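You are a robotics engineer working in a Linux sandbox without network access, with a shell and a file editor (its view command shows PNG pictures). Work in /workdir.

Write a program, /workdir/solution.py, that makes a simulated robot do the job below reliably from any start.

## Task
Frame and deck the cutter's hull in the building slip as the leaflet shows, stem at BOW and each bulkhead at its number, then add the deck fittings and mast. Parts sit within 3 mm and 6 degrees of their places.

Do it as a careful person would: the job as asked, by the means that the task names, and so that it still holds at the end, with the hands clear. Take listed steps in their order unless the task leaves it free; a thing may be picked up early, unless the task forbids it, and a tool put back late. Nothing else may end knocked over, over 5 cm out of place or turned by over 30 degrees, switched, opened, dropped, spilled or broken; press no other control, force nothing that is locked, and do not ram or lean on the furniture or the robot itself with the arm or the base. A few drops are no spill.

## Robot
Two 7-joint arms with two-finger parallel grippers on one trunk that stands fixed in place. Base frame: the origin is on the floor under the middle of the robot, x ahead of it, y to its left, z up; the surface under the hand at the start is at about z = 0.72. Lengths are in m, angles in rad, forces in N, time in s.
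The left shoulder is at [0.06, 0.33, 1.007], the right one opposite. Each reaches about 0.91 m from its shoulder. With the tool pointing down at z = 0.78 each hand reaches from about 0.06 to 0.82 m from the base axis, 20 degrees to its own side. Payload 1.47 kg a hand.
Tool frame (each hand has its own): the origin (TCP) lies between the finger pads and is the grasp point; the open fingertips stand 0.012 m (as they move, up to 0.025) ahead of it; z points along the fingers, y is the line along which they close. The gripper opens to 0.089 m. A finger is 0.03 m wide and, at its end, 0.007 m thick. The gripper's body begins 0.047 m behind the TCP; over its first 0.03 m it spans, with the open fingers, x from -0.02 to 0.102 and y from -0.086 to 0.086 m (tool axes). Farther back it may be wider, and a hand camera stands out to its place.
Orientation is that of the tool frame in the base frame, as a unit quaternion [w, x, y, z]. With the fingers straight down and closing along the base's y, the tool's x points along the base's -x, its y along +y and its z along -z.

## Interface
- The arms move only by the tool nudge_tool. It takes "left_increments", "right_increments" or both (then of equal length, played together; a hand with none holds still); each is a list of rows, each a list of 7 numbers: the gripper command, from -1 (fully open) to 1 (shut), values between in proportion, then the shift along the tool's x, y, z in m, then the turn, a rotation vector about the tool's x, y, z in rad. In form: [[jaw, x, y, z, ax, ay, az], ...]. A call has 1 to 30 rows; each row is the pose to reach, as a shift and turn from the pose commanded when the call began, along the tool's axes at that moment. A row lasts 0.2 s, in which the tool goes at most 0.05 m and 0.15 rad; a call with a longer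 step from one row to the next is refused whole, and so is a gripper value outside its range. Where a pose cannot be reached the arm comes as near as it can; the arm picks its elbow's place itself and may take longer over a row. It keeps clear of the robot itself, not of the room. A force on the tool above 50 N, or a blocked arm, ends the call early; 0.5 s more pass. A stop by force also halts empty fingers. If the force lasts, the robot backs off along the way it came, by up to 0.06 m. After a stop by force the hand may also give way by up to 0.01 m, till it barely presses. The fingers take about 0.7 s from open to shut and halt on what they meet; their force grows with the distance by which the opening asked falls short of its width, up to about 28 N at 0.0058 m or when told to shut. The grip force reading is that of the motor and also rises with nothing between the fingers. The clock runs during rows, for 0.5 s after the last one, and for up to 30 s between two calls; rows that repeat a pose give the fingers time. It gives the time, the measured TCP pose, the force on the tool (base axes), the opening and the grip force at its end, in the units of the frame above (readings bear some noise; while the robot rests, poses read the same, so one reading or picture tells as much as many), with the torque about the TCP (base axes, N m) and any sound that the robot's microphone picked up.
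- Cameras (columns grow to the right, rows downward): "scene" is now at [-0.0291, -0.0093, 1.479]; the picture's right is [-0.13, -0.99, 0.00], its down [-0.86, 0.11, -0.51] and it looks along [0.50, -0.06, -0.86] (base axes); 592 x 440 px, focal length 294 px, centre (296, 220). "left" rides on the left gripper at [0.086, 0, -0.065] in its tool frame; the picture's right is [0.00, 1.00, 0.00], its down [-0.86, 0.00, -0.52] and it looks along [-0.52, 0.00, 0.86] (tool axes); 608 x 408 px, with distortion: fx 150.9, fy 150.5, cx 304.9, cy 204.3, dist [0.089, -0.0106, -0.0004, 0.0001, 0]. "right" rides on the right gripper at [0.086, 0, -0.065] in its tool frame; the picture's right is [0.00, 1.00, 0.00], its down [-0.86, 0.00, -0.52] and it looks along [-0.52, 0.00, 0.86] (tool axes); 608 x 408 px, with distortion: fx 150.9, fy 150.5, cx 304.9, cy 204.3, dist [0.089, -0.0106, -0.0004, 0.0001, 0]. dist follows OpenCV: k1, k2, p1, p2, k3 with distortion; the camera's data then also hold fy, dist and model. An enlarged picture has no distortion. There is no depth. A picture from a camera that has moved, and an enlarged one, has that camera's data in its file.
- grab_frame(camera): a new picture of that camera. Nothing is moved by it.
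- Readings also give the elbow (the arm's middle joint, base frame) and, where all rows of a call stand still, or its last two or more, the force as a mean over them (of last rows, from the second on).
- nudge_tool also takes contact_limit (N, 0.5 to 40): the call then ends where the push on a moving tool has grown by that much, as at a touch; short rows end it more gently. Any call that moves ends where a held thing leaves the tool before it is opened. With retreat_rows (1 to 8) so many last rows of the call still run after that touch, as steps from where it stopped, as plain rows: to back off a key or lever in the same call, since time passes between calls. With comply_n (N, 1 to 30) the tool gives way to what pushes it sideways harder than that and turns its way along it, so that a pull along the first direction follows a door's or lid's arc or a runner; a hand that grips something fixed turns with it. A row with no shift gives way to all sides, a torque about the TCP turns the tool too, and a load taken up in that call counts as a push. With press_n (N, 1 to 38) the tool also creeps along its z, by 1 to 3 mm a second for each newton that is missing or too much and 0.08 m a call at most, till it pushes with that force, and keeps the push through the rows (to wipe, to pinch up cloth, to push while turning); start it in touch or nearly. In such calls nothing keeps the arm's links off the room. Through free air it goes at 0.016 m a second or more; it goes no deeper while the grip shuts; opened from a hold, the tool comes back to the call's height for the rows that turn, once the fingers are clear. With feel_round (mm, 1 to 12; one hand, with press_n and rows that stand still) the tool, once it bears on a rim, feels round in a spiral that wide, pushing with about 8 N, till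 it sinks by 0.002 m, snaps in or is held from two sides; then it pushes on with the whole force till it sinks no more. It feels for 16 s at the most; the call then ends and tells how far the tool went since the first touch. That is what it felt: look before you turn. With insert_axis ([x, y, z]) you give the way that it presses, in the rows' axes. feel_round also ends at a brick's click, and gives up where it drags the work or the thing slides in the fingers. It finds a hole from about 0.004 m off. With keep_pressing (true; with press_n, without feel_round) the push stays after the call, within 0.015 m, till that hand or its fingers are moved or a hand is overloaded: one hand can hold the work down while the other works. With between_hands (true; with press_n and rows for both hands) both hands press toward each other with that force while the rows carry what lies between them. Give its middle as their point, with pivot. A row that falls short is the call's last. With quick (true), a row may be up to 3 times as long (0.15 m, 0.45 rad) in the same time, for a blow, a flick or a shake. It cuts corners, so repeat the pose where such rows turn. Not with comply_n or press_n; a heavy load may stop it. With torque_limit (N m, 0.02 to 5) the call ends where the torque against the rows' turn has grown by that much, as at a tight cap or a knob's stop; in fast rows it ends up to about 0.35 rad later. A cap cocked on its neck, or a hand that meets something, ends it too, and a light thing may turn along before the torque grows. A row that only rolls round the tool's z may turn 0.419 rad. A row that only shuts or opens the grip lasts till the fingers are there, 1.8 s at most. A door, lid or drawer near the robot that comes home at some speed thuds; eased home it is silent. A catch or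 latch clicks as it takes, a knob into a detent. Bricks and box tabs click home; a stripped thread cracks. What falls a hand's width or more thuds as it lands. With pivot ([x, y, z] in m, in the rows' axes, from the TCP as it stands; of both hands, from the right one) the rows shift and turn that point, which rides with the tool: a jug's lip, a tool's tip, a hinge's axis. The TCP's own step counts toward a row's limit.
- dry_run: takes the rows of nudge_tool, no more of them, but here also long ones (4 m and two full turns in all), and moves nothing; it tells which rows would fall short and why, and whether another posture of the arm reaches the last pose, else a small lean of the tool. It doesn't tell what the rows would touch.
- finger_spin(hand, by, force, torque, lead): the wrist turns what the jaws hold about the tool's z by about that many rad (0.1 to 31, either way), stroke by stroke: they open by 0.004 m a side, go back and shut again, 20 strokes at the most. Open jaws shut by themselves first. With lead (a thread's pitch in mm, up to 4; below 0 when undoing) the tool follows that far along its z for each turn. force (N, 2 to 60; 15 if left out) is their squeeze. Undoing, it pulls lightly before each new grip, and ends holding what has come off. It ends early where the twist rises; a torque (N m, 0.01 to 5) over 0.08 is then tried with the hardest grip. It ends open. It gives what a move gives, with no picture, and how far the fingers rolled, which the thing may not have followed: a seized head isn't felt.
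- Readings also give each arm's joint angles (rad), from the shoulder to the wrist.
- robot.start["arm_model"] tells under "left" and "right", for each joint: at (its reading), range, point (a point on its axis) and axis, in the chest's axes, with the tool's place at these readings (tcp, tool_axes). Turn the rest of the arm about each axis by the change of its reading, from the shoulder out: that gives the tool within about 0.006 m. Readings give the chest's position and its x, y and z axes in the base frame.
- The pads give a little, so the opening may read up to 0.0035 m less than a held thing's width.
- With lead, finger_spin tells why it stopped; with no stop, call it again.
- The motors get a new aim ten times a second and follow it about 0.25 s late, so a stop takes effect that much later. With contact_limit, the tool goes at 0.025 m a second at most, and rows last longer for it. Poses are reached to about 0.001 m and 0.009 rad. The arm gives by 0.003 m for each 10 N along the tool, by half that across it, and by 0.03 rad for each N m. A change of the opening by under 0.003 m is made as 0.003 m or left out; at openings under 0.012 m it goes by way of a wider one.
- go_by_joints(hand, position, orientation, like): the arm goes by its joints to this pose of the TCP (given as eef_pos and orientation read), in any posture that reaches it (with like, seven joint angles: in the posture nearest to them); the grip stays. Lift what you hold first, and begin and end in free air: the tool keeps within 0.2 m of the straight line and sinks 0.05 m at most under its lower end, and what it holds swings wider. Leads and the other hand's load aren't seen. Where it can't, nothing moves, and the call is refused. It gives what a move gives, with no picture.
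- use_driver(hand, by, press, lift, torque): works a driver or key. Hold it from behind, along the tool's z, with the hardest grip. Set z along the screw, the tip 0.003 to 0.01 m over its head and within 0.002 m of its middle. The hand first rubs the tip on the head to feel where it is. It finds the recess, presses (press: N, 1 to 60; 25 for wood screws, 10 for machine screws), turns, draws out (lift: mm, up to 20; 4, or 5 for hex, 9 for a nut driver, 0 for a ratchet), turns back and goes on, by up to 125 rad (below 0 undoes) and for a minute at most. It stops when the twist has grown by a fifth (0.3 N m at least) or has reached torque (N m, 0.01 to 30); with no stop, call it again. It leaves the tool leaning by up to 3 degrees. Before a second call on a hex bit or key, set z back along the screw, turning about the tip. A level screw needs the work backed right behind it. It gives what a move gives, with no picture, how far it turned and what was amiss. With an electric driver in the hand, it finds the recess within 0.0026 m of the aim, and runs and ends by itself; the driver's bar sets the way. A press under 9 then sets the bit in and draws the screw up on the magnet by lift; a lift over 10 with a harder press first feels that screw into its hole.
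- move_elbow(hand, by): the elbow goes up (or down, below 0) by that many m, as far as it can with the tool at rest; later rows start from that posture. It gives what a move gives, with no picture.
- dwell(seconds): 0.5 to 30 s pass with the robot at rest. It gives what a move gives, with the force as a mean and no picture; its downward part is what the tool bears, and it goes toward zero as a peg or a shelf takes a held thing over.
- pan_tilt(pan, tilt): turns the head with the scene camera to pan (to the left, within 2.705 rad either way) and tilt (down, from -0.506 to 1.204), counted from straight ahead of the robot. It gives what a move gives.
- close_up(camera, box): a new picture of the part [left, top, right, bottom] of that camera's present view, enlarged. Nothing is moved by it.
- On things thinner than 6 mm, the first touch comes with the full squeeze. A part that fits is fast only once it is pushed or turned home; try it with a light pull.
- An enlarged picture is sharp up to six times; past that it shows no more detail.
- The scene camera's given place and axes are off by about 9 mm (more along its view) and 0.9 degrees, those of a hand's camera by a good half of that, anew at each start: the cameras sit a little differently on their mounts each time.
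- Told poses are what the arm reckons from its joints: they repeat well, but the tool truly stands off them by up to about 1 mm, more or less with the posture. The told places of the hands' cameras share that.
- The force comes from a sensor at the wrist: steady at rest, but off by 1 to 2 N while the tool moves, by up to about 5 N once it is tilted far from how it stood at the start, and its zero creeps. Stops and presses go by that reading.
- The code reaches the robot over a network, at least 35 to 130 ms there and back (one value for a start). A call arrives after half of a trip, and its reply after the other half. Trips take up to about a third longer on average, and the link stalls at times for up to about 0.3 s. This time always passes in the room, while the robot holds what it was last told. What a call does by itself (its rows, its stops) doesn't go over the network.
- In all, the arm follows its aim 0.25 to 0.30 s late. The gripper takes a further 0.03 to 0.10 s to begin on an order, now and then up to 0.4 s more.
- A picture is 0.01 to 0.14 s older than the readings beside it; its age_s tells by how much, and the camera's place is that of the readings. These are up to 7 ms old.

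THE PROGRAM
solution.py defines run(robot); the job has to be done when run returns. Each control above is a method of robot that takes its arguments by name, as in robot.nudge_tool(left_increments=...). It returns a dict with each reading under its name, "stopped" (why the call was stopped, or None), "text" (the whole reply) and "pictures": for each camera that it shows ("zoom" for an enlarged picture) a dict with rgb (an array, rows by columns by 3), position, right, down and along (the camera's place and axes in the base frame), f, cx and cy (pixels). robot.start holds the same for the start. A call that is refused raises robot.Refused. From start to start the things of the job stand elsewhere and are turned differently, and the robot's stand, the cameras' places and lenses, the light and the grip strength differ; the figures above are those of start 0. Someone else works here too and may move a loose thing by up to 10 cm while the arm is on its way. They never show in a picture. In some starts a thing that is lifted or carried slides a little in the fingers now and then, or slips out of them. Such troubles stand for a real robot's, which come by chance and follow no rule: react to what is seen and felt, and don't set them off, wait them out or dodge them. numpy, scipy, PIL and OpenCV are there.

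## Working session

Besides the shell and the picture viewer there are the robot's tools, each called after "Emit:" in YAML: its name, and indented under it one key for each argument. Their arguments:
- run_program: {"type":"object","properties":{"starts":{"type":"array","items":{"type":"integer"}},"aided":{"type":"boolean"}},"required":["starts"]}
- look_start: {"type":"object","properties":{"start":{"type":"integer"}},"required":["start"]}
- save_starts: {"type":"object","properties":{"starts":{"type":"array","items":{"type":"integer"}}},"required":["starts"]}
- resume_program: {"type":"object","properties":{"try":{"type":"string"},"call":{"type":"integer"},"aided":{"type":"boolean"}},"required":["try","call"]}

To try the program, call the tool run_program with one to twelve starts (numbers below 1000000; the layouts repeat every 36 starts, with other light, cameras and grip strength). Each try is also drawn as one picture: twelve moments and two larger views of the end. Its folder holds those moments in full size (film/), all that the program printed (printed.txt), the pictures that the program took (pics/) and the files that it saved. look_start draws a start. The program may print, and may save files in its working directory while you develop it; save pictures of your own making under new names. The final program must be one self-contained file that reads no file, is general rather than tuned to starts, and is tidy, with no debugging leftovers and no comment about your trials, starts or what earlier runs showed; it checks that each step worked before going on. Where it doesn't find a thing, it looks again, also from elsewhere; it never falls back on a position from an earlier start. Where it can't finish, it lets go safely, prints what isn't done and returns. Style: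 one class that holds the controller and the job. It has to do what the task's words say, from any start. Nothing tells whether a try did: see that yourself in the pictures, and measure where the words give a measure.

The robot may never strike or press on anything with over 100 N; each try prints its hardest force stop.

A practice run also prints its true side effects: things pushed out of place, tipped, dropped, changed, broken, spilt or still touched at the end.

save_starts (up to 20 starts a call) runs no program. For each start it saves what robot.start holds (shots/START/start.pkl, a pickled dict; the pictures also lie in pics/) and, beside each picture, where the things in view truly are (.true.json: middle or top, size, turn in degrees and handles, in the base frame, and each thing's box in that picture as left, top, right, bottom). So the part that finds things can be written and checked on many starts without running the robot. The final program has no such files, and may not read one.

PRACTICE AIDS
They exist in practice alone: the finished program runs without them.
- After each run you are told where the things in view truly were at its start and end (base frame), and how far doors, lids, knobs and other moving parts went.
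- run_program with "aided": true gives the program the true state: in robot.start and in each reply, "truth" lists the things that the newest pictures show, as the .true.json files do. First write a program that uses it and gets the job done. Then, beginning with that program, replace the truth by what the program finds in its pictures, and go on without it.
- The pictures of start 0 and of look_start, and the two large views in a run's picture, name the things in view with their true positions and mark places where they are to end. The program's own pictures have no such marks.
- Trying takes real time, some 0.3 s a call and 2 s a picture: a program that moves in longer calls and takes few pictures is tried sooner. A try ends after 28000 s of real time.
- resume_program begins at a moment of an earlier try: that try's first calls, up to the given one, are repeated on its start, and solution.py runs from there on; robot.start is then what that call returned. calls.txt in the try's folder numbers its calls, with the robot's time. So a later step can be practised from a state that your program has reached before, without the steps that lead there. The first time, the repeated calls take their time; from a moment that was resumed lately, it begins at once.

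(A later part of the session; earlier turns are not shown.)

```bash
cd /workdir && cat src/c_with_scan.py
```

```text
# ---------------------------------------------------------------- finding things by colour

# Ranges of redness, yellowness and brightness, counted from the mat's, and of darkness within
# a bright frame; then how soft their limits are.
ANY = (-9, 9)
HUES = {"white": ((0.08, 0.22), (-0.05, 0.12), (0.55, 9), ANY), "pane": ((-0.5, 0.08), (-0.2, 0.1), (-0.4, 9), (0.5, 9)),
        "ply": ((0.31, 0.43), (0.10, 0.22), ANY, ANY), "red": ((0.52, 9), (-9, 0.15), ANY, ANY),
        "yellow": ((0.27, 0.5), (0.33, 9), ANY, ANY)}
SOFTNESS = (0.05, 0.06, 0.15, 0.15)


def tints(rgb):
    """Redness, yellowness and brightness of each pixel, on a logarithmic scale."""
    red, green, blue = np.log(cv2.GaussianBlur(rgb.astype(np.float32), (0, 0), 0.8) + 4).transpose(2, 0, 1)
    return np.dstack([red - green, red - blue - 1.7 * (red - green), (red + green + blue) / 3])


def mat_tint(rgb):
    """The tint of the mat, which is the least red thing in a wide picture."""
    tint = tints(rgb).reshape(-1, 3)
    tint = tint[tint[:, 2] > 3.5]
    return np.median(tint[tint[:, 0] < np.percentile(tint[:, 0], 20)], axis=0)


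def colour_maps(view, mat):
    """How well each pixel agrees with each of the kit's colours, from 0 to 1. Panes take in the bars between them."""
    tint = tints(view.rgb) - mat
    scale = view.f / (view.camera[2, 3] - MAT)
    pane, bar = (cv2.getStructuringElement(cv2.MORPH_ELLIPSE, [2 * int(radius * scale) + 3] * 2)
                 for radius in (0.006, 0.004))
    tint = np.dstack([tint, cv2.morphologyEx(tint[..., 2], cv2.MORPH_BLACKHAT, pane)])
    misses = [(tint - np.clip(tint, *np.array(ranges).T)) / SOFTNESS for ranges in HUES.values()]
    maps = np.exp(-0.5 * np.sum(np.square(misses), -1)).astype(np.float32)
    maps[1] = cv2.morphologyEx(maps[1], cv2.MORPH_CLOSE, bar)
    return maps


def blank(view, shape, T):
    """Take the pixels of a part that has been found out of a view's colour maps."""
    pixels = project(view, apply(T, shape.skin[::2]))[0]
    column, row = np.round(pixels[in_picture(view, pixels, 0)]).astype(int).T
    mask = np.zeros(view.maps.shape[1:], np.uint8)
    mask[row, column] = 1
    view.maps = view.maps * (1 - cv2.dilate(mask, np.ones((5, 5))))


def signature(shape, attitude):
    """For a part that rests in an attitude: points that show it from above and points beside
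    it, each with the index of the colour that the former should have and the latter not."""
    random = np.random.default_rng(0)
    points = apply(attitude, shape.skin)
    cells = np.round(points[:, :2] / 0.002).astype(int)
    cells -= cells.min(0) - 6
    tops = np.full(cells.max(0) + 7, -1.0)
    np.maximum.at(tops, tuple(cells.T), points[:, 2])
    free = (tops == -1).astype(np.uint8)
    away = cv2.distanceTransform(free, cv2.DIST_L2, 3) - cv2.distanceTransform(1 - free, cv2.DIST_L2, 3)
    shown = (points[:, 2] > tops[tuple(cells.T)] - 0.0005) & (shape.hues >= 0)
    shown = random.permutation(np.flatnonzero(shown if shown.any() else shape.hues >= 0))[:4000]
    ring = np.argwhere((away > 1.5) & (away < 3.5))
    side = np.round(np.arctan2(*np.gradient(away))[tuple(ring.T)] * 2 / np.pi).astype(int) % 4
    odds = 1 / np.bincount(side)[side]
    ring = (random.choice(ring, 100, p=odds / odds.sum()) - cells[0]) * 0.002 + points[0, :2]
    apart = np.linalg.norm(points[shown, :2] - ring[:, None], axis=2)
    nearest = shown[np.argmin(apart + random.uniform(0, 0.02, apart.shape), axis=1)]
    inside = np.c_[np.resize(shown, 50), nearest[:50]].ravel()
    return (points[inside], shape.hues[inside]), (np.c_[ring, points[nearest, 2]], shape.hues[nearest])


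def likeness(views, marks, places, count=100):
    """How much the views look like a signature at places (rows of x, y, z and yaw)."""
    cos, sin = np.cos(places[:, 3:]), np.sin(places[:, 3:])
    means = []
    for points, colours in marks:
        x, y, z = points[:count].T
        world = np.dstack([cos * x - sin * y, sin * x + cos * y, 0 * cos + z]) + places[:, None, :3]
        total, weight = 0.003, 0.01
        for view in views:
            pixels = project(view, world)[0]
            seen = in_picture(view, pixels, 0)
            column, row = np.round(pixels * seen[..., None]).astype(int).transpose(2, 0, 1)
            steep = seen * unit(view.camera[:3, 3] - places[:, :3])[:, 2:] ** 6
            total, weight = total + steep * view.maps[colours[:count], row, column], weight + steep
        means.append(np.mean(total / weight, 1))
    return means[0] - means[1]


def scan(views, shape, attitude, height, most=20000, keep=4):
    """The poses, with their likeness, at which the views best show a part that rests in an
    attitude with its origin at a height."""
    random = np.random.default_rng(0)
    marks = signature(shape, attitude)
    points, colours = marks[0]
    colour = min(set(colours), key=lambda k: sum(view.maps[k].sum() for view in views) / np.sum(colours == k) ** 2)
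    places = []
    for view in views:
        odds = view.maps[colour].ravel().astype(float) ** 2 + 1e-9
        draws = int(np.clip(3 * odds.sum(), 30, most))
        row, column = np.divmod(random.choice(len(odds), draws, p=odds / odds.sum()), view.maps.shape[2])
        rays = np.c_[(np.c_[column, row] - view.centre) / view.f, np.ones(draws)] @ view.camera[:3, :3].T
        anchor, yaw = random.choice(points[colours == colour], draws), random.uniform(0, 2 * np.pi, draws)
        eye = view.camera[:3, 3]
        hits = eye + rays * ((height + anchor[:, 2] - eye[2]) / np.minimum(rays[:, 2], -0.1))[:, None]
        drawn = np.c_[hits - Rotation.from_rotvec(np.outer(yaw, UP)).apply(anchor), yaw]
        places.append(drawn[np.argsort(-likeness([view], marks, drawn, 16))[:draws // 60 + 10]])
    places = np.vstack(places)
    radius = np.linalg.norm(points[:, :2], axis=1).max() + 0.005
    for step in (0.012, 0.008, 0.004, 0.002, 0.001):
        score = likeness(views, marks, places)
        order, leaders = np.argsort(-score), []
        while len(order) and len(leaders) < 2 * keep:
            leaders.append(order[0])
            order = order[np.linalg.norm(places[order, :2] - places[order[0], :2], axis=1) > 0.02]
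        found = [(score[k], pose(places[k, :3]) @ turn(z=places[k, 3]) @ attitude) for k in leaders[:keep]]
        jitter = random.normal(size=(100 * len(leaders), 4)) * (step, step, 0, step / radius)
        places = np.r_[places[leaders], np.repeat(places[leaders], 100, 0) + jitter * random.random(jitter.shape) ** 2]
    return found


ROUND_ABOUT = unit(np.array([v for v in product(range(-2, 3), repeat=3) if np.abs(v).max() == 2], float))


def signatures(shape):
    """A part's signatures from all round in its own axes: points and colours, by direction and by on or beside."""
    if shape.signatures is None:
        points, colours = [], []
        for direction in ROUND_ABOUT:
            attitude = pose(rotation=Rotation.align_vectors(UP, direction)[0].as_matrix())
            marks = signature(shape, attitude)
            points.append([apply(inv(attitude), rows) for rows, _ in marks])
            colours.append([hues for _, hues in marks])
        shape.signatures = np.array(points), np.array(colours)
    return shape.signatures


def novelty(view, bodies):
    """Where a view has each colour although the known bodies should not show it there, and how far off they are."""
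    cell = int(np.ceil(0.0013 * view.f / max(view.camera[2, 3] - MAT - 0.09, 0.05)))
    front = np.full(np.array(view.image.shape[:2]) // cell + 1, 80000)
    for shape, T in bodies:
        pixels, depth = project(view, apply(T, shape.skin))
        seen = in_picture(view, pixels, 0) & (depth > 0.02)
        column, row = (pixels[seen] // cell).astype(int).T
        np.minimum.at(front, (row, column), (depth[seen] / MM).astype(int) * 8 + shape.hues[seen] + 1)
    front = front.repeat(cell, 0).repeat(cell, 1)[:view.image.shape[0], :view.image.shape[1]]
    expected = [cv2.dilate(np.uint8(front % 8 == k + 1), np.ones((2 * cell + 1,) * 2)) for k in range(len(HUES))]
    return view.maps * (1 - np.array(expected)), front // 8 * MM


def evidence(views, shape, turns, places, count):
    """How much the views speak for a part at some poses, given as rotation matrices and places of its origin."""
    points, colours = signatures(shape)
    total, weight = 0, 0.5
    for view in views:
        sight = np.einsum("nij,ni->nj", turns, view.camera[:3, 3] - places) - shape.corners.mean(0)
        side = np.argmax(sight @ ROUND_ABOUT.T, 1)
        world = points[side, :, :count] @ turns.transpose(0, 2, 1)[:, None] + places[:, None, None]
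        pixels, depth = project(view, world)
        seen = in_picture(view, pixels, 0)
        column, row = np.moveaxis((pixels * seen[..., None] + 0.5).astype(int), -1, 0)
        index = colours[side, :, :count], row, column
        shown = seen & (depth < view.depths[row, column] + 0.006)
        new = view.novel[index] * shown
        total = total + np.mean(new[:, 0] + (0.5 * view.maps[index] - 0.3)[:, 0] * shown[:, 0] - new[:, 1], 1)
        weight = weight + seen[:, 0].mean(1)
    return total / weight


def hunt(views, shape, others, hints, area, draws=150000, keep=6):
    """The poses within an area at which some views best show a part that may lie anyhow and on anything.
    It may well be turned as in one of some hints."""
    random = np.random.default_rng(0)
    points, colours = signatures(shape)
    middle = shape.corners.mean(0)
    extremes = shape.corners[np.unique(np.argmax(ROUND_ABOUT @ shape.corners.T, 1))]
    faces = Rotation.create_group("O")
    for view in views:
        view.novel, view.depths = novelty(view, others)

    def rate(turns, places, count):
        centres = places + turns @ middle
        astray = np.linalg.norm(centres[:, :2] - np.clip(centres[:, :2], *area), axis=1)
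        sunk = np.maximum(TABLE - 0.002 - (turns[:, 2] @ extremes.T).min(1) - places[:, 2], 0)
        return evidence(views, shape, turns, places, count) - 5 * astray - 30 * sunk

    found = []
    for view in views * (draws // len(views) // 10000 + 1):
        flat = Rotation.from_rotvec(np.outer(random.uniform(0, 7, 5000), UP)) * faces[random.integers(24, size=5000)]
        near = Rotation.from_matrix(np.resize([T[:3, :3] for T in hints] or [np.eye(3)], (1500, 3, 3)))
        turns = Rotation.concatenate([flat, near, Rotation.random(3500, random)])
        turns = (turns * Rotation.from_rotvec(random.normal(size=(10000, 3)) * random.uniform(0, 0.2, (10000, 1))))
        turns = turns.as_matrix()
        side = np.argmax(turns[:, 2] @ ROUND_ABOUT.T, 1)
        pick = random.integers(points.shape[2], size=len(turns))
        anchors = np.einsum("nij,nj->ni", turns, points[side, 0, pick])
        pixels = np.zeros((len(turns), 2))
        for colour in np.unique(colours):
            odds = cv2.blur(view.novel[colour], (5, 5)).ravel().astype(float) ** 2 + 1e-9
            rows = colours[side, 0, pick] == colour
            drawn = random.choice(len(odds), rows.sum(), p=odds / odds.sum())
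            pixels[rows] = np.transpose(np.divmod(drawn, view.novel.shape[2])[::-1])
        rays = np.c_[(pixels - view.centre) / view.f, np.ones(len(pixels))] @ view.camera[:3, :3].T
        heights = MAT + np.maximum(random.uniform(-0.07, 0.09, len(turns)), 0) - (turns[:, 2] @ extremes.T).min(1)
        eye = view.camera[:3, 3]
        places = eye + rays * ((heights + anchors[:, 2] - eye[2]) / np.minimum(rays[:, 2], -0.1))[:, None] - anchors
        good = np.argsort(-rate(turns, places, 14))[:150]
        found.append((turns[good], places[good]))
    turns, places = (np.concatenate(rows) for rows in zip(*found))
    for step, most in ((12, 60), (10, 50), (8, 40), (6, 30), (5, 25), (4, 20), (3, 15), (2, 12), (1.5, 12), (0, keep)):
        order, leaders = np.argsort(-rate(turns, places, 40 if step > 5 else 100)), []
        corners = extremes @ turns.transpose(0, 2, 1) + places[:, None]
        while len(order) and len(leaders) < most:
            leaders.append(order[0])
            order = order[np.linalg.norm(corners[order] - corners[order[0]], axis=2).mean(1) > 0.012]
        copies = np.repeat(leaders, 100 if step else 1)
        jitter = random.normal(size=(len(copies), 6)) * random.random((len(copies), 6)) * loosely(shape, step)
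        jitter[::100] = 0
        centres = places[copies] + turns[copies] @ middle + jitter[:, :3] * MM
        turns = turns[copies] @ Rotation.from_rotvec(jitter[:, 3:] * DEG).as_matrix()
        places = centres - turns @ middle
    return [pose(place, rotation) for place, rotation in zip(places, turns)]


def colouring(views, shape, T, others):
    """How well the pictures have a model's colours where it would show."""
    index = np.flatnonzero(shape.hues >= 0)
    index = np.random.default_rng(0).choice(index, 600)
    points, agreement = apply(T, shape.skin[index]), [np.zeros(5)]
    for view in views:
        pixels = project(view, points)[0]
        shown = in_picture(view, pixels, 0) & ~hidden(points, view.camera[:3, 3], [(shape, T), *others, *view.fingers])
        column, row = np.round(pixels[shown]).astype(int).T
        agreement.append(view.maps[shape.hues[index[shown]], row, column])
    return np.concatenate(agreement).mean()


def beam_match(views, shape, T):
    """How sharply the red top edge of a frame ends where its model's does."""
    half = shape.corners[:, 1].max()
    points = apply(T, [(x, side * (half + step), 0) for step in (-0.0013, 0.0013) for side in (1, -1)
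                       for x in (-0.001, 0.001)])
    total, weight = 0, 1e-9
    for view in views:
        pixels = project(view, points)[0]
        if in_picture(view, pixels, 1).all():
            colours = cv2.remap(view.image, pixels[None].astype(np.float32), None, cv2.INTER_LINEAR)[0]
            redness = colours[:, 0] - colours[:, 1]
            steep = 1.001 - abs(unit(view.camera[:3, 3] - T[:3, 3]) @ T[:3, 1])
            total, weight = total + steep ** 4 * (redness[:4].mean() - redness[4:].mean()), weight + steep ** 4
    return total / weight
```

```bash
cd /workdir && cat src/d_arm.py src/e_job.py
```

```text
# ---------------------------------------------------------------- the controller

class Setback(Exception):
    """A step did not work."""


class Shipwright:
    """Drives the robot and builds the hull."""

    def __init__(self, robot):
        self.robot = robot
        self.state = robot.start
        self.aim = {hand: self.tool(hand) for hand in SHOULDERS}
        self.opening = {hand: OPEN for hand in SHOULDERS}
        self.correction = {hand: np.eye(4) for hand in SHOULDERS}
        self.lens = {hand: robot.grab_frame(camera=hand)["pictures"][hand] for hand in SHOULDERS}
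        self.mat = {}
        self.parked = set()
        self.busy = None
        self.load = None
        self.racks = {}
        self.slip = new_part("slip", slip_model(), (0, 0, 0), None, [], rest=16)
        self.steps = leaflet(self.slip)
        self.parts = [part for step in self.steps for part in step]

    # ------------------------------------------------------------ moving

    def tool(self, hand):
        w, x, y, z = self.state[hand + "_orientation"]
        return pose(self.state[hand + "_eef_pos"], Rotation.from_quat([x, y, z, w]).as_matrix())

    def width(self, hand):
        return self.state[hand + "_gripper_width"]

    def force(self, hand):
        return np.array(self.state[hand + "_contact_force"])

    def follow(self, hand, path, **options):
        """Take a tool through poses, a row each. Tells whether it got to the last one."""
        jaw = float(np.clip(1 - 2 * self.opening[hand] / OPEN, -1, 1))
        for first in range(0, len(path), 28):
            part = path[first:first + 28]
            rows = [[jaw, *map(float, to_vector(inv(self.aim[hand]) @ T))] for T in part]
            for rows, more in ((rows, options), ([[jaw, 0, 0, 0, 0, 0, 0]] * 4, {})):
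                self.state = self.robot.nudge_tool(**{hand + "_increments": rows}, **more)
                distance, angle = gap(self.tool(hand), part[-1])
                there = not self.state["stopped"] and distance < 0.008 and angle < 0.06
                if there or self.state["stopped"]:
                    break
            self.aim[hand] = part[-1] if there else self.tool(hand)
            self.watch_load()
            if not there:
                return False
        return True

    def watch_load(self):
        """Keep track of the part in the hand."""
        if self.load:
            load, width = self.load, self.width(self.load.hand)
            load.part.pose = self.tool(load.hand) @ load.held
            if width < 0.002:
                self.load = None
                raise Setback(f"the {load.part.name} slipped from the fingers")
            if abs(width - load.width) > 0.003:
                load.width = width
                raise Setback(f"the {load.part.name} turned in the fingers")

    def move(self, hand, *goals, step=0.04, **options):
        path = [self.aim[hand]]
        for goal in goals:
            path += line(hand, path[-1], goal, step)
        return self.follow(hand, path[1:], **options)

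    def settle(self, hand):
        """Let a tool in free air come to rest, and trim it onto its aim."""
        goal = self.aim[hand]
        for _ in range(3):
            self.follow(hand, [goal] * 2)
            miss = to_vector(inv(goal) @ self.tool(hand))
            if np.linalg.norm(miss[:3]) < 0.0008 and np.linalg.norm(miss[3:]) < 0.006:
                self.aim[hand] = goal @ from_vector(miss / 3)
                break
            self.aim[hand] = goal @ from_vector(miss * 0.8)

    def grip(self, hand, opening):
        self.opening[hand] = opening
        self.follow(hand, [self.aim[hand]] * 2)

    def open_up(self, hand):
        """Have the fingers open wide, after rising to where there is room for that."""
        if self.opening[hand] != OPEN:
            T = roomy(self.aim[hand], self.cloud())
            if T is not self.aim[hand]:
                self.move(hand, T, step=0.01)
            self.opening[hand] = OPEN

    def reset_posture(self, hand, goal):
        """Go by the joints to a pose, into the posture with the elbow up."""
        mirror = 1 if hand == "right" else -1
        roll, bend, twist = wrist_angles(hand, goal)
        like = [mirror * heading(hand, goal[:3, 3]), 0.0, 0.0, 2.2, mirror * roll, bend, -mirror * twist]
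        x, y, z, w = Rotation.from_matrix(goal[:3, :3]).as_quat()
        try:
            self.state = self.robot.go_by_joints(hand=hand, position=goal[:3, 3].tolist(),
                                                 orientation=[w, x, y, z], like=list(map(float, like)))
        except self.robot.Refused:
            return
        self.aim[hand] = goal if gap(goal, self.tool(hand))[0] < 0.008 else self.tool(hand)

    def wound_up(self, hand):
        """Whether the upper arm has twisted far from its usual posture."""
        return abs(self.state[hand + "_joint angles"][2]) > 1.4

    def cloud(self, *without):
        """Points on all the things whose places are known, and on the leaflet that stands behind the slip."""
        if self.slip.pose is None:
            return np.zeros((1, 3))
        return np.vstack([apply(T, shape.skin[::3]) for shape, T in self.bodies(*without)]
                         + [apply(self.slip.pose, EASEL)])

    def bodies(self, *without):
        return [(part.shape, part.pose) for part in [self.slip, *self.parts]
                if part.pose is not None and not any(part is other for other in without)]

    def park(self, hand):
        if hand not in self.parked:
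            self.travel(hand, parking(hand), alone=False)
            if self.wound_up(hand):
                self.reset_posture(hand, parking(hand))
            self.parked.add(hand)

    def can_reach(self, hand, goal):
        """Whether the robot itself reckons that a hand gets down to a pose."""
        path = [*line(hand, self.aim[hand], within_reach(hand, raised(goal, 0.1)), 0.1, 0.4),
                raised(goal, 0.04), goal]
        rows = [[0.0, *map(float, to_vector(inv(self.aim[hand]) @ T))] for T in path]
        return "every row is in reach" in self.robot.dry_run(**{hand + "_increments": rows})["text"]

    def travel(self, hand, goal, alone=True):
        """Take a hand to a pose over whatever stands between; to be alone, it has the other one make way."""
        if alone:
            self.park(OTHER[hand])
            self.busy = hand
        self.parked.discard(hand)
        cloud = self.cloud(*([self.load.part] if self.load and self.load.hand == hand else []))
        for attempt in range(3):
            ends = (self.aim[hand], goal)
            for height in np.arange(max(T[2, 3] for T in ends), CEILING + 0.1, 0.015):
                over = [within_reach(hand, raised(T, height - T[2, 3])) if height > T[2, 3] + 0.03
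                        else raised(T, height - T[2, 3]) for T in ends]
                if all(self.passes(hand, T, cloud) for T in line(hand, *over, step=0.025)):
                    break
            if self.move(hand, *over, goal):
                return self.settle(hand)
            if attempt < 2:
                self.untangle(hand, goal if attempt == 0 else parking(hand))
        raise Setback(f"the {hand} hand cannot get where it should")

    def untangle(self, hand, goal):
        """Raise an arm that has got stuck, and bring it anew to high over a pose."""
        here, there = (within_reach(hand, raised(T, CEILING - T[2, 3])) for T in (self.aim[hand], goal))
        self.move(hand, raised(self.aim[hand], 0.05), here)
        self.reset_posture(hand, there)

    def passes(self, hand, T, cloud):
        """Whether a hand at a pose is well clear of a cloud, with its load, which may have sagged."""
        if room(T, self.opening[hand], cloud) < 0.01:
            return False
        if not self.load or self.load.hand != hand:
            return True
        corners = apply(T @ self.load.held, self.load.part.shape.corners)
        low, high = corners.min(0) - (0.02, 0.02, 0.01 + sag(self.load)), corners.max(0) + (0.02, 0.02, 1)
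        return not np.all((cloud > low) & (cloud < high), 1).any()

    def clear_over(self, hand, T):
        """The lowest pose over a tool pose at which a hand and its load are well clear of everything."""
        cloud = self.cloud(self.load.part)
        while not self.passes(hand, T, cloud):
            T = raised(T, 0.01)
        return T

    def creep(self, hand, goal, limit, step=0.002):
        """Go slowly to a pose until a touch. Gives the distance that is left."""
        self.move(hand, goal, step=step, contact_limit=limit)
        return gap(self.tool(hand), goal)[0]

    # ------------------------------------------------------------ looking

    def picture(self, hand, points, margin=0.006):
        """An enlarged picture of a hand's camera that takes in some points."""
        lens = self.lens[hand]
        local = apply(inv(self.tool(hand) @ MOUNT @ self.correction[hand]), points)
        local = local[local[:, 2] > 0.02]
        flat = local[:, :2] / local[:, 2:]
        flat = np.clip(np.r_[flat - margin / local[:, 2:], flat + margin / local[:, 2:]], (-1.7, -1.2), (1.7, 1.2))
        low, high = flat.min(0), flat.max(0)
        middle, half = (low + high) / 2, np.maximum((high - low) / 2, (0.3, 0.2))
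        half = max(half / (1, 0.67)) * np.array([1, 0.67])
        middle = np.clip(middle, np.minimum(half - (1.7, 1.2), 0), np.maximum((1.7, 1.2) - half, 0))
        rim = middle + half * np.array([(-1, 0), (1, 0), (0, -1), (0, 1)])
        square = np.sum(rim ** 2, 1, keepdims=True)
        pixels = rim * (1 + lens["dist"][0] * square + lens["dist"][1] * square ** 2) * lens["f"]
        pixels = np.clip(pixels + (lens["cx"], lens["cy"]), 0, lens["rgb"].shape[1::-1])
        window = [int(round(value)) for value in (*pixels.min(0), *pixels.max(0))]
        zoom = self.robot.close_up(camera=hand, box=window)["pictures"]["zoom"]
        view = make_view(zoom, self.correction[hand])
        view.tool = view.told @ inv(MOUNT)
        view.fingers = [(fingers_model(self.width(each)), self.tool(each)) for each in SHOULDERS]
        return view

    def look_down(self, hand, x, y, size=0.2):
        """A picture of the table below a hand's camera, with its colour maps."""
        spot = pointing_down((x, y, MAT + 0.3), 0)
        self.open_up(hand)
        self.travel(hand, within_reach(hand, spot))
        view = self.picture(hand, apply(spot, [(a * size, b * size, 0.3) for a in (-0.6, 0.95) for b in (-1, 1)]))
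        self.mat.setdefault(hand, mat_tint(view.rgb))
        view.maps = colour_maps(view, self.mat[hand])
        return view

    def look_round(self, hand, spot, azimuths, points):
        """Pictures of some points from above a spot, with the camera toward each of the azimuths."""
        views = []
        self.open_up(hand)
        for azimuth in azimuths:
            self.travel(hand, roomy(within_reach(hand, pointing_down(spot, azimuth)), self.cloud()))
            views.append(self.picture(hand, points))
        return views

    def look_twice(self, hand, T, points):
        """Two pictures from over a tool pose, the first with the wrist turned aside."""
        views = self.look_round(hand, T[:3, 3], [azimuth_of(T) - np.copysign(1.1, wrist_turn(hand, T))], points)
        self.travel(hand, roomy(T, self.cloud()))
        return views + [self.picture(hand, points)]

    def nearest_hand(self, spot):
        return min(SHOULDERS, key=lambda hand: np.linalg.norm(spot - SHOULDERS[hand]) - 0.08 * (hand == self.busy))

    def refit(self, part, views, doubt, guess=None, **more):
        return fit(views, part.shape, part.pose if guess is None else guess, doubt, self.bodies(part), **more)

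    # ------------------------------------------------------------ getting ready

    def prepare(self):
        for hand in SHOULDERS:
            self.move(hand, raised(self.aim[hand], CEILING - self.aim[hand][2, 3]))
            self.reset_posture(hand, parking(hand))
            self.parked.add(hand)
        self.find_slip()
        for hand in ("right", "left"):
            self.calibrate(hand)
        self.survey()

    def find_slip(self):
        for x, y in ((0.53, -0.14), (0.42, -0.05), (0.6, -0.25), (0.42, -0.3), (0.6, 0.0)):
            view = self.look_down("right", x, y, size=0.33)
            T = scan([view], self.slip.shape, np.eye(4), MAT + self.slip.rest)[0][1]
            view = self.picture("right", apply(T, self.slip.shape.corners), 0.04)
            found = best([self.refit(self.slip, [view], (8, 5, 8, 1.2, 0.9, 0.9), T @ way)
                          for way in (np.eye(4), shift(0.016) @ turn(z=np.pi))])
            if found.share > 0.68:
                self.slip.pose = pose(found.pose[:3, 3]) @ turn(z=yaw_of(found.pose))
                return
        raise Setback("the slip was not found")

    def calibrate(self, hand):
        """Find how a hand's camera sits on its mount, from pictures of the slip from all round."""
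        slip, views = self.slip, []
        for height, azimuth, lean in ((0.19, -1.7, 0.45), (0.11, -1.7, 0), (0.19, -0.8, -0.15), (0.19, 0, 0.45),
                                      (0.19, 0.8, -0.15), (0.11, 1.7, 0), (0.19, 1.7, 0.45)):
            spot = apply(slip.pose, (0, 0, height))
            self.travel(hand, within_reach(hand, pointing_down(spot, heading(hand, spot) + azimuth) @ turn(y=lean)))
            views.append(self.picture(hand, apply(slip.pose, slip.shape.corners), 0.02))
        self.move(hand, raised(self.aim[hand], 0.09))
        for doubt in ((8, 8, 8, 1.2, 1.2, 1.2), (3, 3, 3, 0.5, 0.5, 0.5), (1, 1, 1, 0.4, 0.3, 0.3)):
            fits = [self.refit(slip, [view], doubt) for view in views]
            self.correction[hand], slip.pose, miss = solve_mount(views, fits)
            for view in views:
                view.camera = view.told @ self.correction[hand]

    def overview(self):
        """Pictures of the whole work area."""
        x, y = self.slip.pose[:2, 3]
        return [self.look_down(hand, x + ahead, y + (outer if outside else inner))
                for hand, inner, outer in (("left", 0.1, 0.33), ("right", -0.12, -0.36))
                for ahead, outside in ((-0.02, False), (-0.02, True), (-0.2, True), (-0.2, False))]

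    def survey(self):
        """Find the parts, the plainest first, each among what the ones before have left."""
        views = self.overview()
        order = ["keel", "deck", "stringer", "mast", "frame", "fitting"]
        parts = sorted(self.parts, key=lambda part: (order.index(part.kind), -len(part.shape.skin)))
        for part in 2 * parts:
            if not part.sure and part.kind != "fitting":
                self.recognise(part, views)
        for part in parts:
            for guess in [] if part.sure else self.sightings(part, views, attitudes(part)):
                if not part.sure:
                    self.examine(part, guess)
            if part.sure:
                points = apply(part.pose, part.shape.skin[::5])
                self.racks[part.name] = points[(points[:, 2] < MAT + 0.025) & part.racked]

    def mask(self, views, *without):
        """Take the parts whose places are known out of the colour maps of some views."""
        for view in views:
            for shape, T in self.bodies(*without):
                if not any(T is done for done in view.masked):
                    blank(view, shape, T)
                    view.masked.append(T)

    def mat_area(self):
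        """The least and greatest x and y of the slip and of the stands that have been found."""
        points = np.vstack([apply(self.slip.pose, self.slip.shape.corners), *self.racks.values()])
        return points[:, :2].min(0), points[:, :2].max(0)

    def sightings(self, part, views, ways):
        """The likeliest few places at which some views show a part that rests in one of some ways."""
        self.mask(views, part)
        found = []
        for attitude, height in ways:
            for likely, T in scan(views, part.shape, attitude, MAT + height):
                outside = np.linalg.norm(T[:2, 3] - np.clip(T[:2, 3], *self.mat_area())) * (not part.racked)
                found.append((likely - 0.1 * tilt_of(T) - 3 * max(0, outside - 0.06), T))
        places = []
        for _, T in sorted(found, key=lambda hit: -hit[0]):
            if all(gap(T, other)[0] > 0.025 for other in places):
                places.append(T)
        return places[:4]

    def settle_on(self, part, T):
        """Note where a part is. Of the poses that look alike, the one nearest to its last or to the kit's counts."""
        like = part.haunts[-1] if part.haunts else self.slip.pose @ turn(z=0.7)
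        part.pose, part.sure = nearest_twin(part, T, like), True

    def recognise(self, part, views):
        """Find a part on its stand in wide views; for a frame, any of those that are still missing."""
        guesses = self.sightings(part, views, attitudes(part)[:1])
        if part.kind != "frame":
            found = best([self.refit(part, views, (5, 3, 2, 1, 1, 1), T @ way)
                          for T in guesses for way in look_alikes(part)])
            if found.share > 0.72:
                self.settle_on(part, found.pose)
            return
        for T in guesses:
            near = [view for view in views if in_picture(view, project(view, T[:3, 3])[0], -40)]
            fits = [(frame, self.refit(frame, near, (2, 7, 0.7, 0.7, 0.7, 1.5), T)) for frame in self.kin(part)]
            for frame, found in sorted(fits, key=lambda pair: -pair[1].share):
                if found.share > 0.62 and beam_match(near, frame.shape, found.pose) > 0.28:
                    self.settle_on(frame, found.pose)
                    break

    def kin(self, part):
        """The parts not yet found that could be taken for one."""
        return [other for other in self.parts if other.pose is None and other.kind == part.kind == "frame"
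                or other is part and not part.sure]

    def look_over(self, points, height):
        """Three pictures of some points and what is near them, from at least a height over them."""
        spot = np.r_[(points.min(0) + points.max(0))[:2] / 2, points[:, 2].max() + height]
        hand = self.nearest_hand(spot)
        views = self.look_round(hand, spot, heading(hand, spot) + np.array([-1.2, 0, 1.2]), points)
        for view in views:
            view.maps = colour_maps(view, self.mat[hand])
        return views

    def make_out(self, part, views, guesses):
        """Fits of a part that may lie anywhere and anyhow in some views, the best first."""
        others, (low, high) = self.bodies(part), self.mat_area()
        guesses = [*guesses, *hunt(views, part.shape, others, guesses, (low - 0.1, high + 0.1))]
        fits = [self.refit(part, views, loosely(part.shape, 4), T @ way) for T in guesses for way in look_alikes(part)]
        for found in fits:
            found.colouring = colouring(views, part.shape, found.pose, others)
        return sorted(fits, key=lambda found: -merit(found) - 0.4 * found.colouring)

    def examine(self, part, guess):
        """Look closely at where a part may be, and note it, or its kin, if it is there."""
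        corners = apply(guess, part.shape.corners)
        views = self.look_over(np.r_[corners - (0.02, 0.02, 0), corners + (0.02, 0.02, 0)],
                               max(0.085, 0.5 * np.ptp(corners, axis=0).max()))
        first = self.make_out(part, views, [guess])[0]
        owner, found = max(((other, self.refit(other, views, loosely(other.shape, 2), first.pose))
                            for other in self.kin(part)), key=lambda pair: merit(pair[1]))
        if merit(found) > 0.62 and first.colouring > 0.35:
            self.settle_on(owner, found.pose)

    def find(self, part):
        """Make sure of where a part is, looking ever more widely."""
        if part.pose is not None:
            part.haunts.append(part.pose)
        part.pose = None
        for reach in (0.12, 0.25, None) if part.haunts else (None, None):
            if reach:
                corners = apply(part.haunts[-1], part.shape.corners) * (1, 1, 0) + MAT * UP
                views = self.look_over(np.r_[corners - (reach, reach, 0), corners + (reach, reach, 0)], 0.15 + reach / 2)
            else:
                views = self.overview()
            tried = []
            for found in self.make_out(part, views, part.haunts[-2:]):
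                if len(tried) < 3 and merit(found) > 0.35 and all(gap(found.pose, T)[0] > 0.03 for T in tried):
                    tried.append(found.pose)
                    self.examine(part, found.pose)
                    if part.sure:
                        return
        raise Setback(f"the {part.name} was not found")
```

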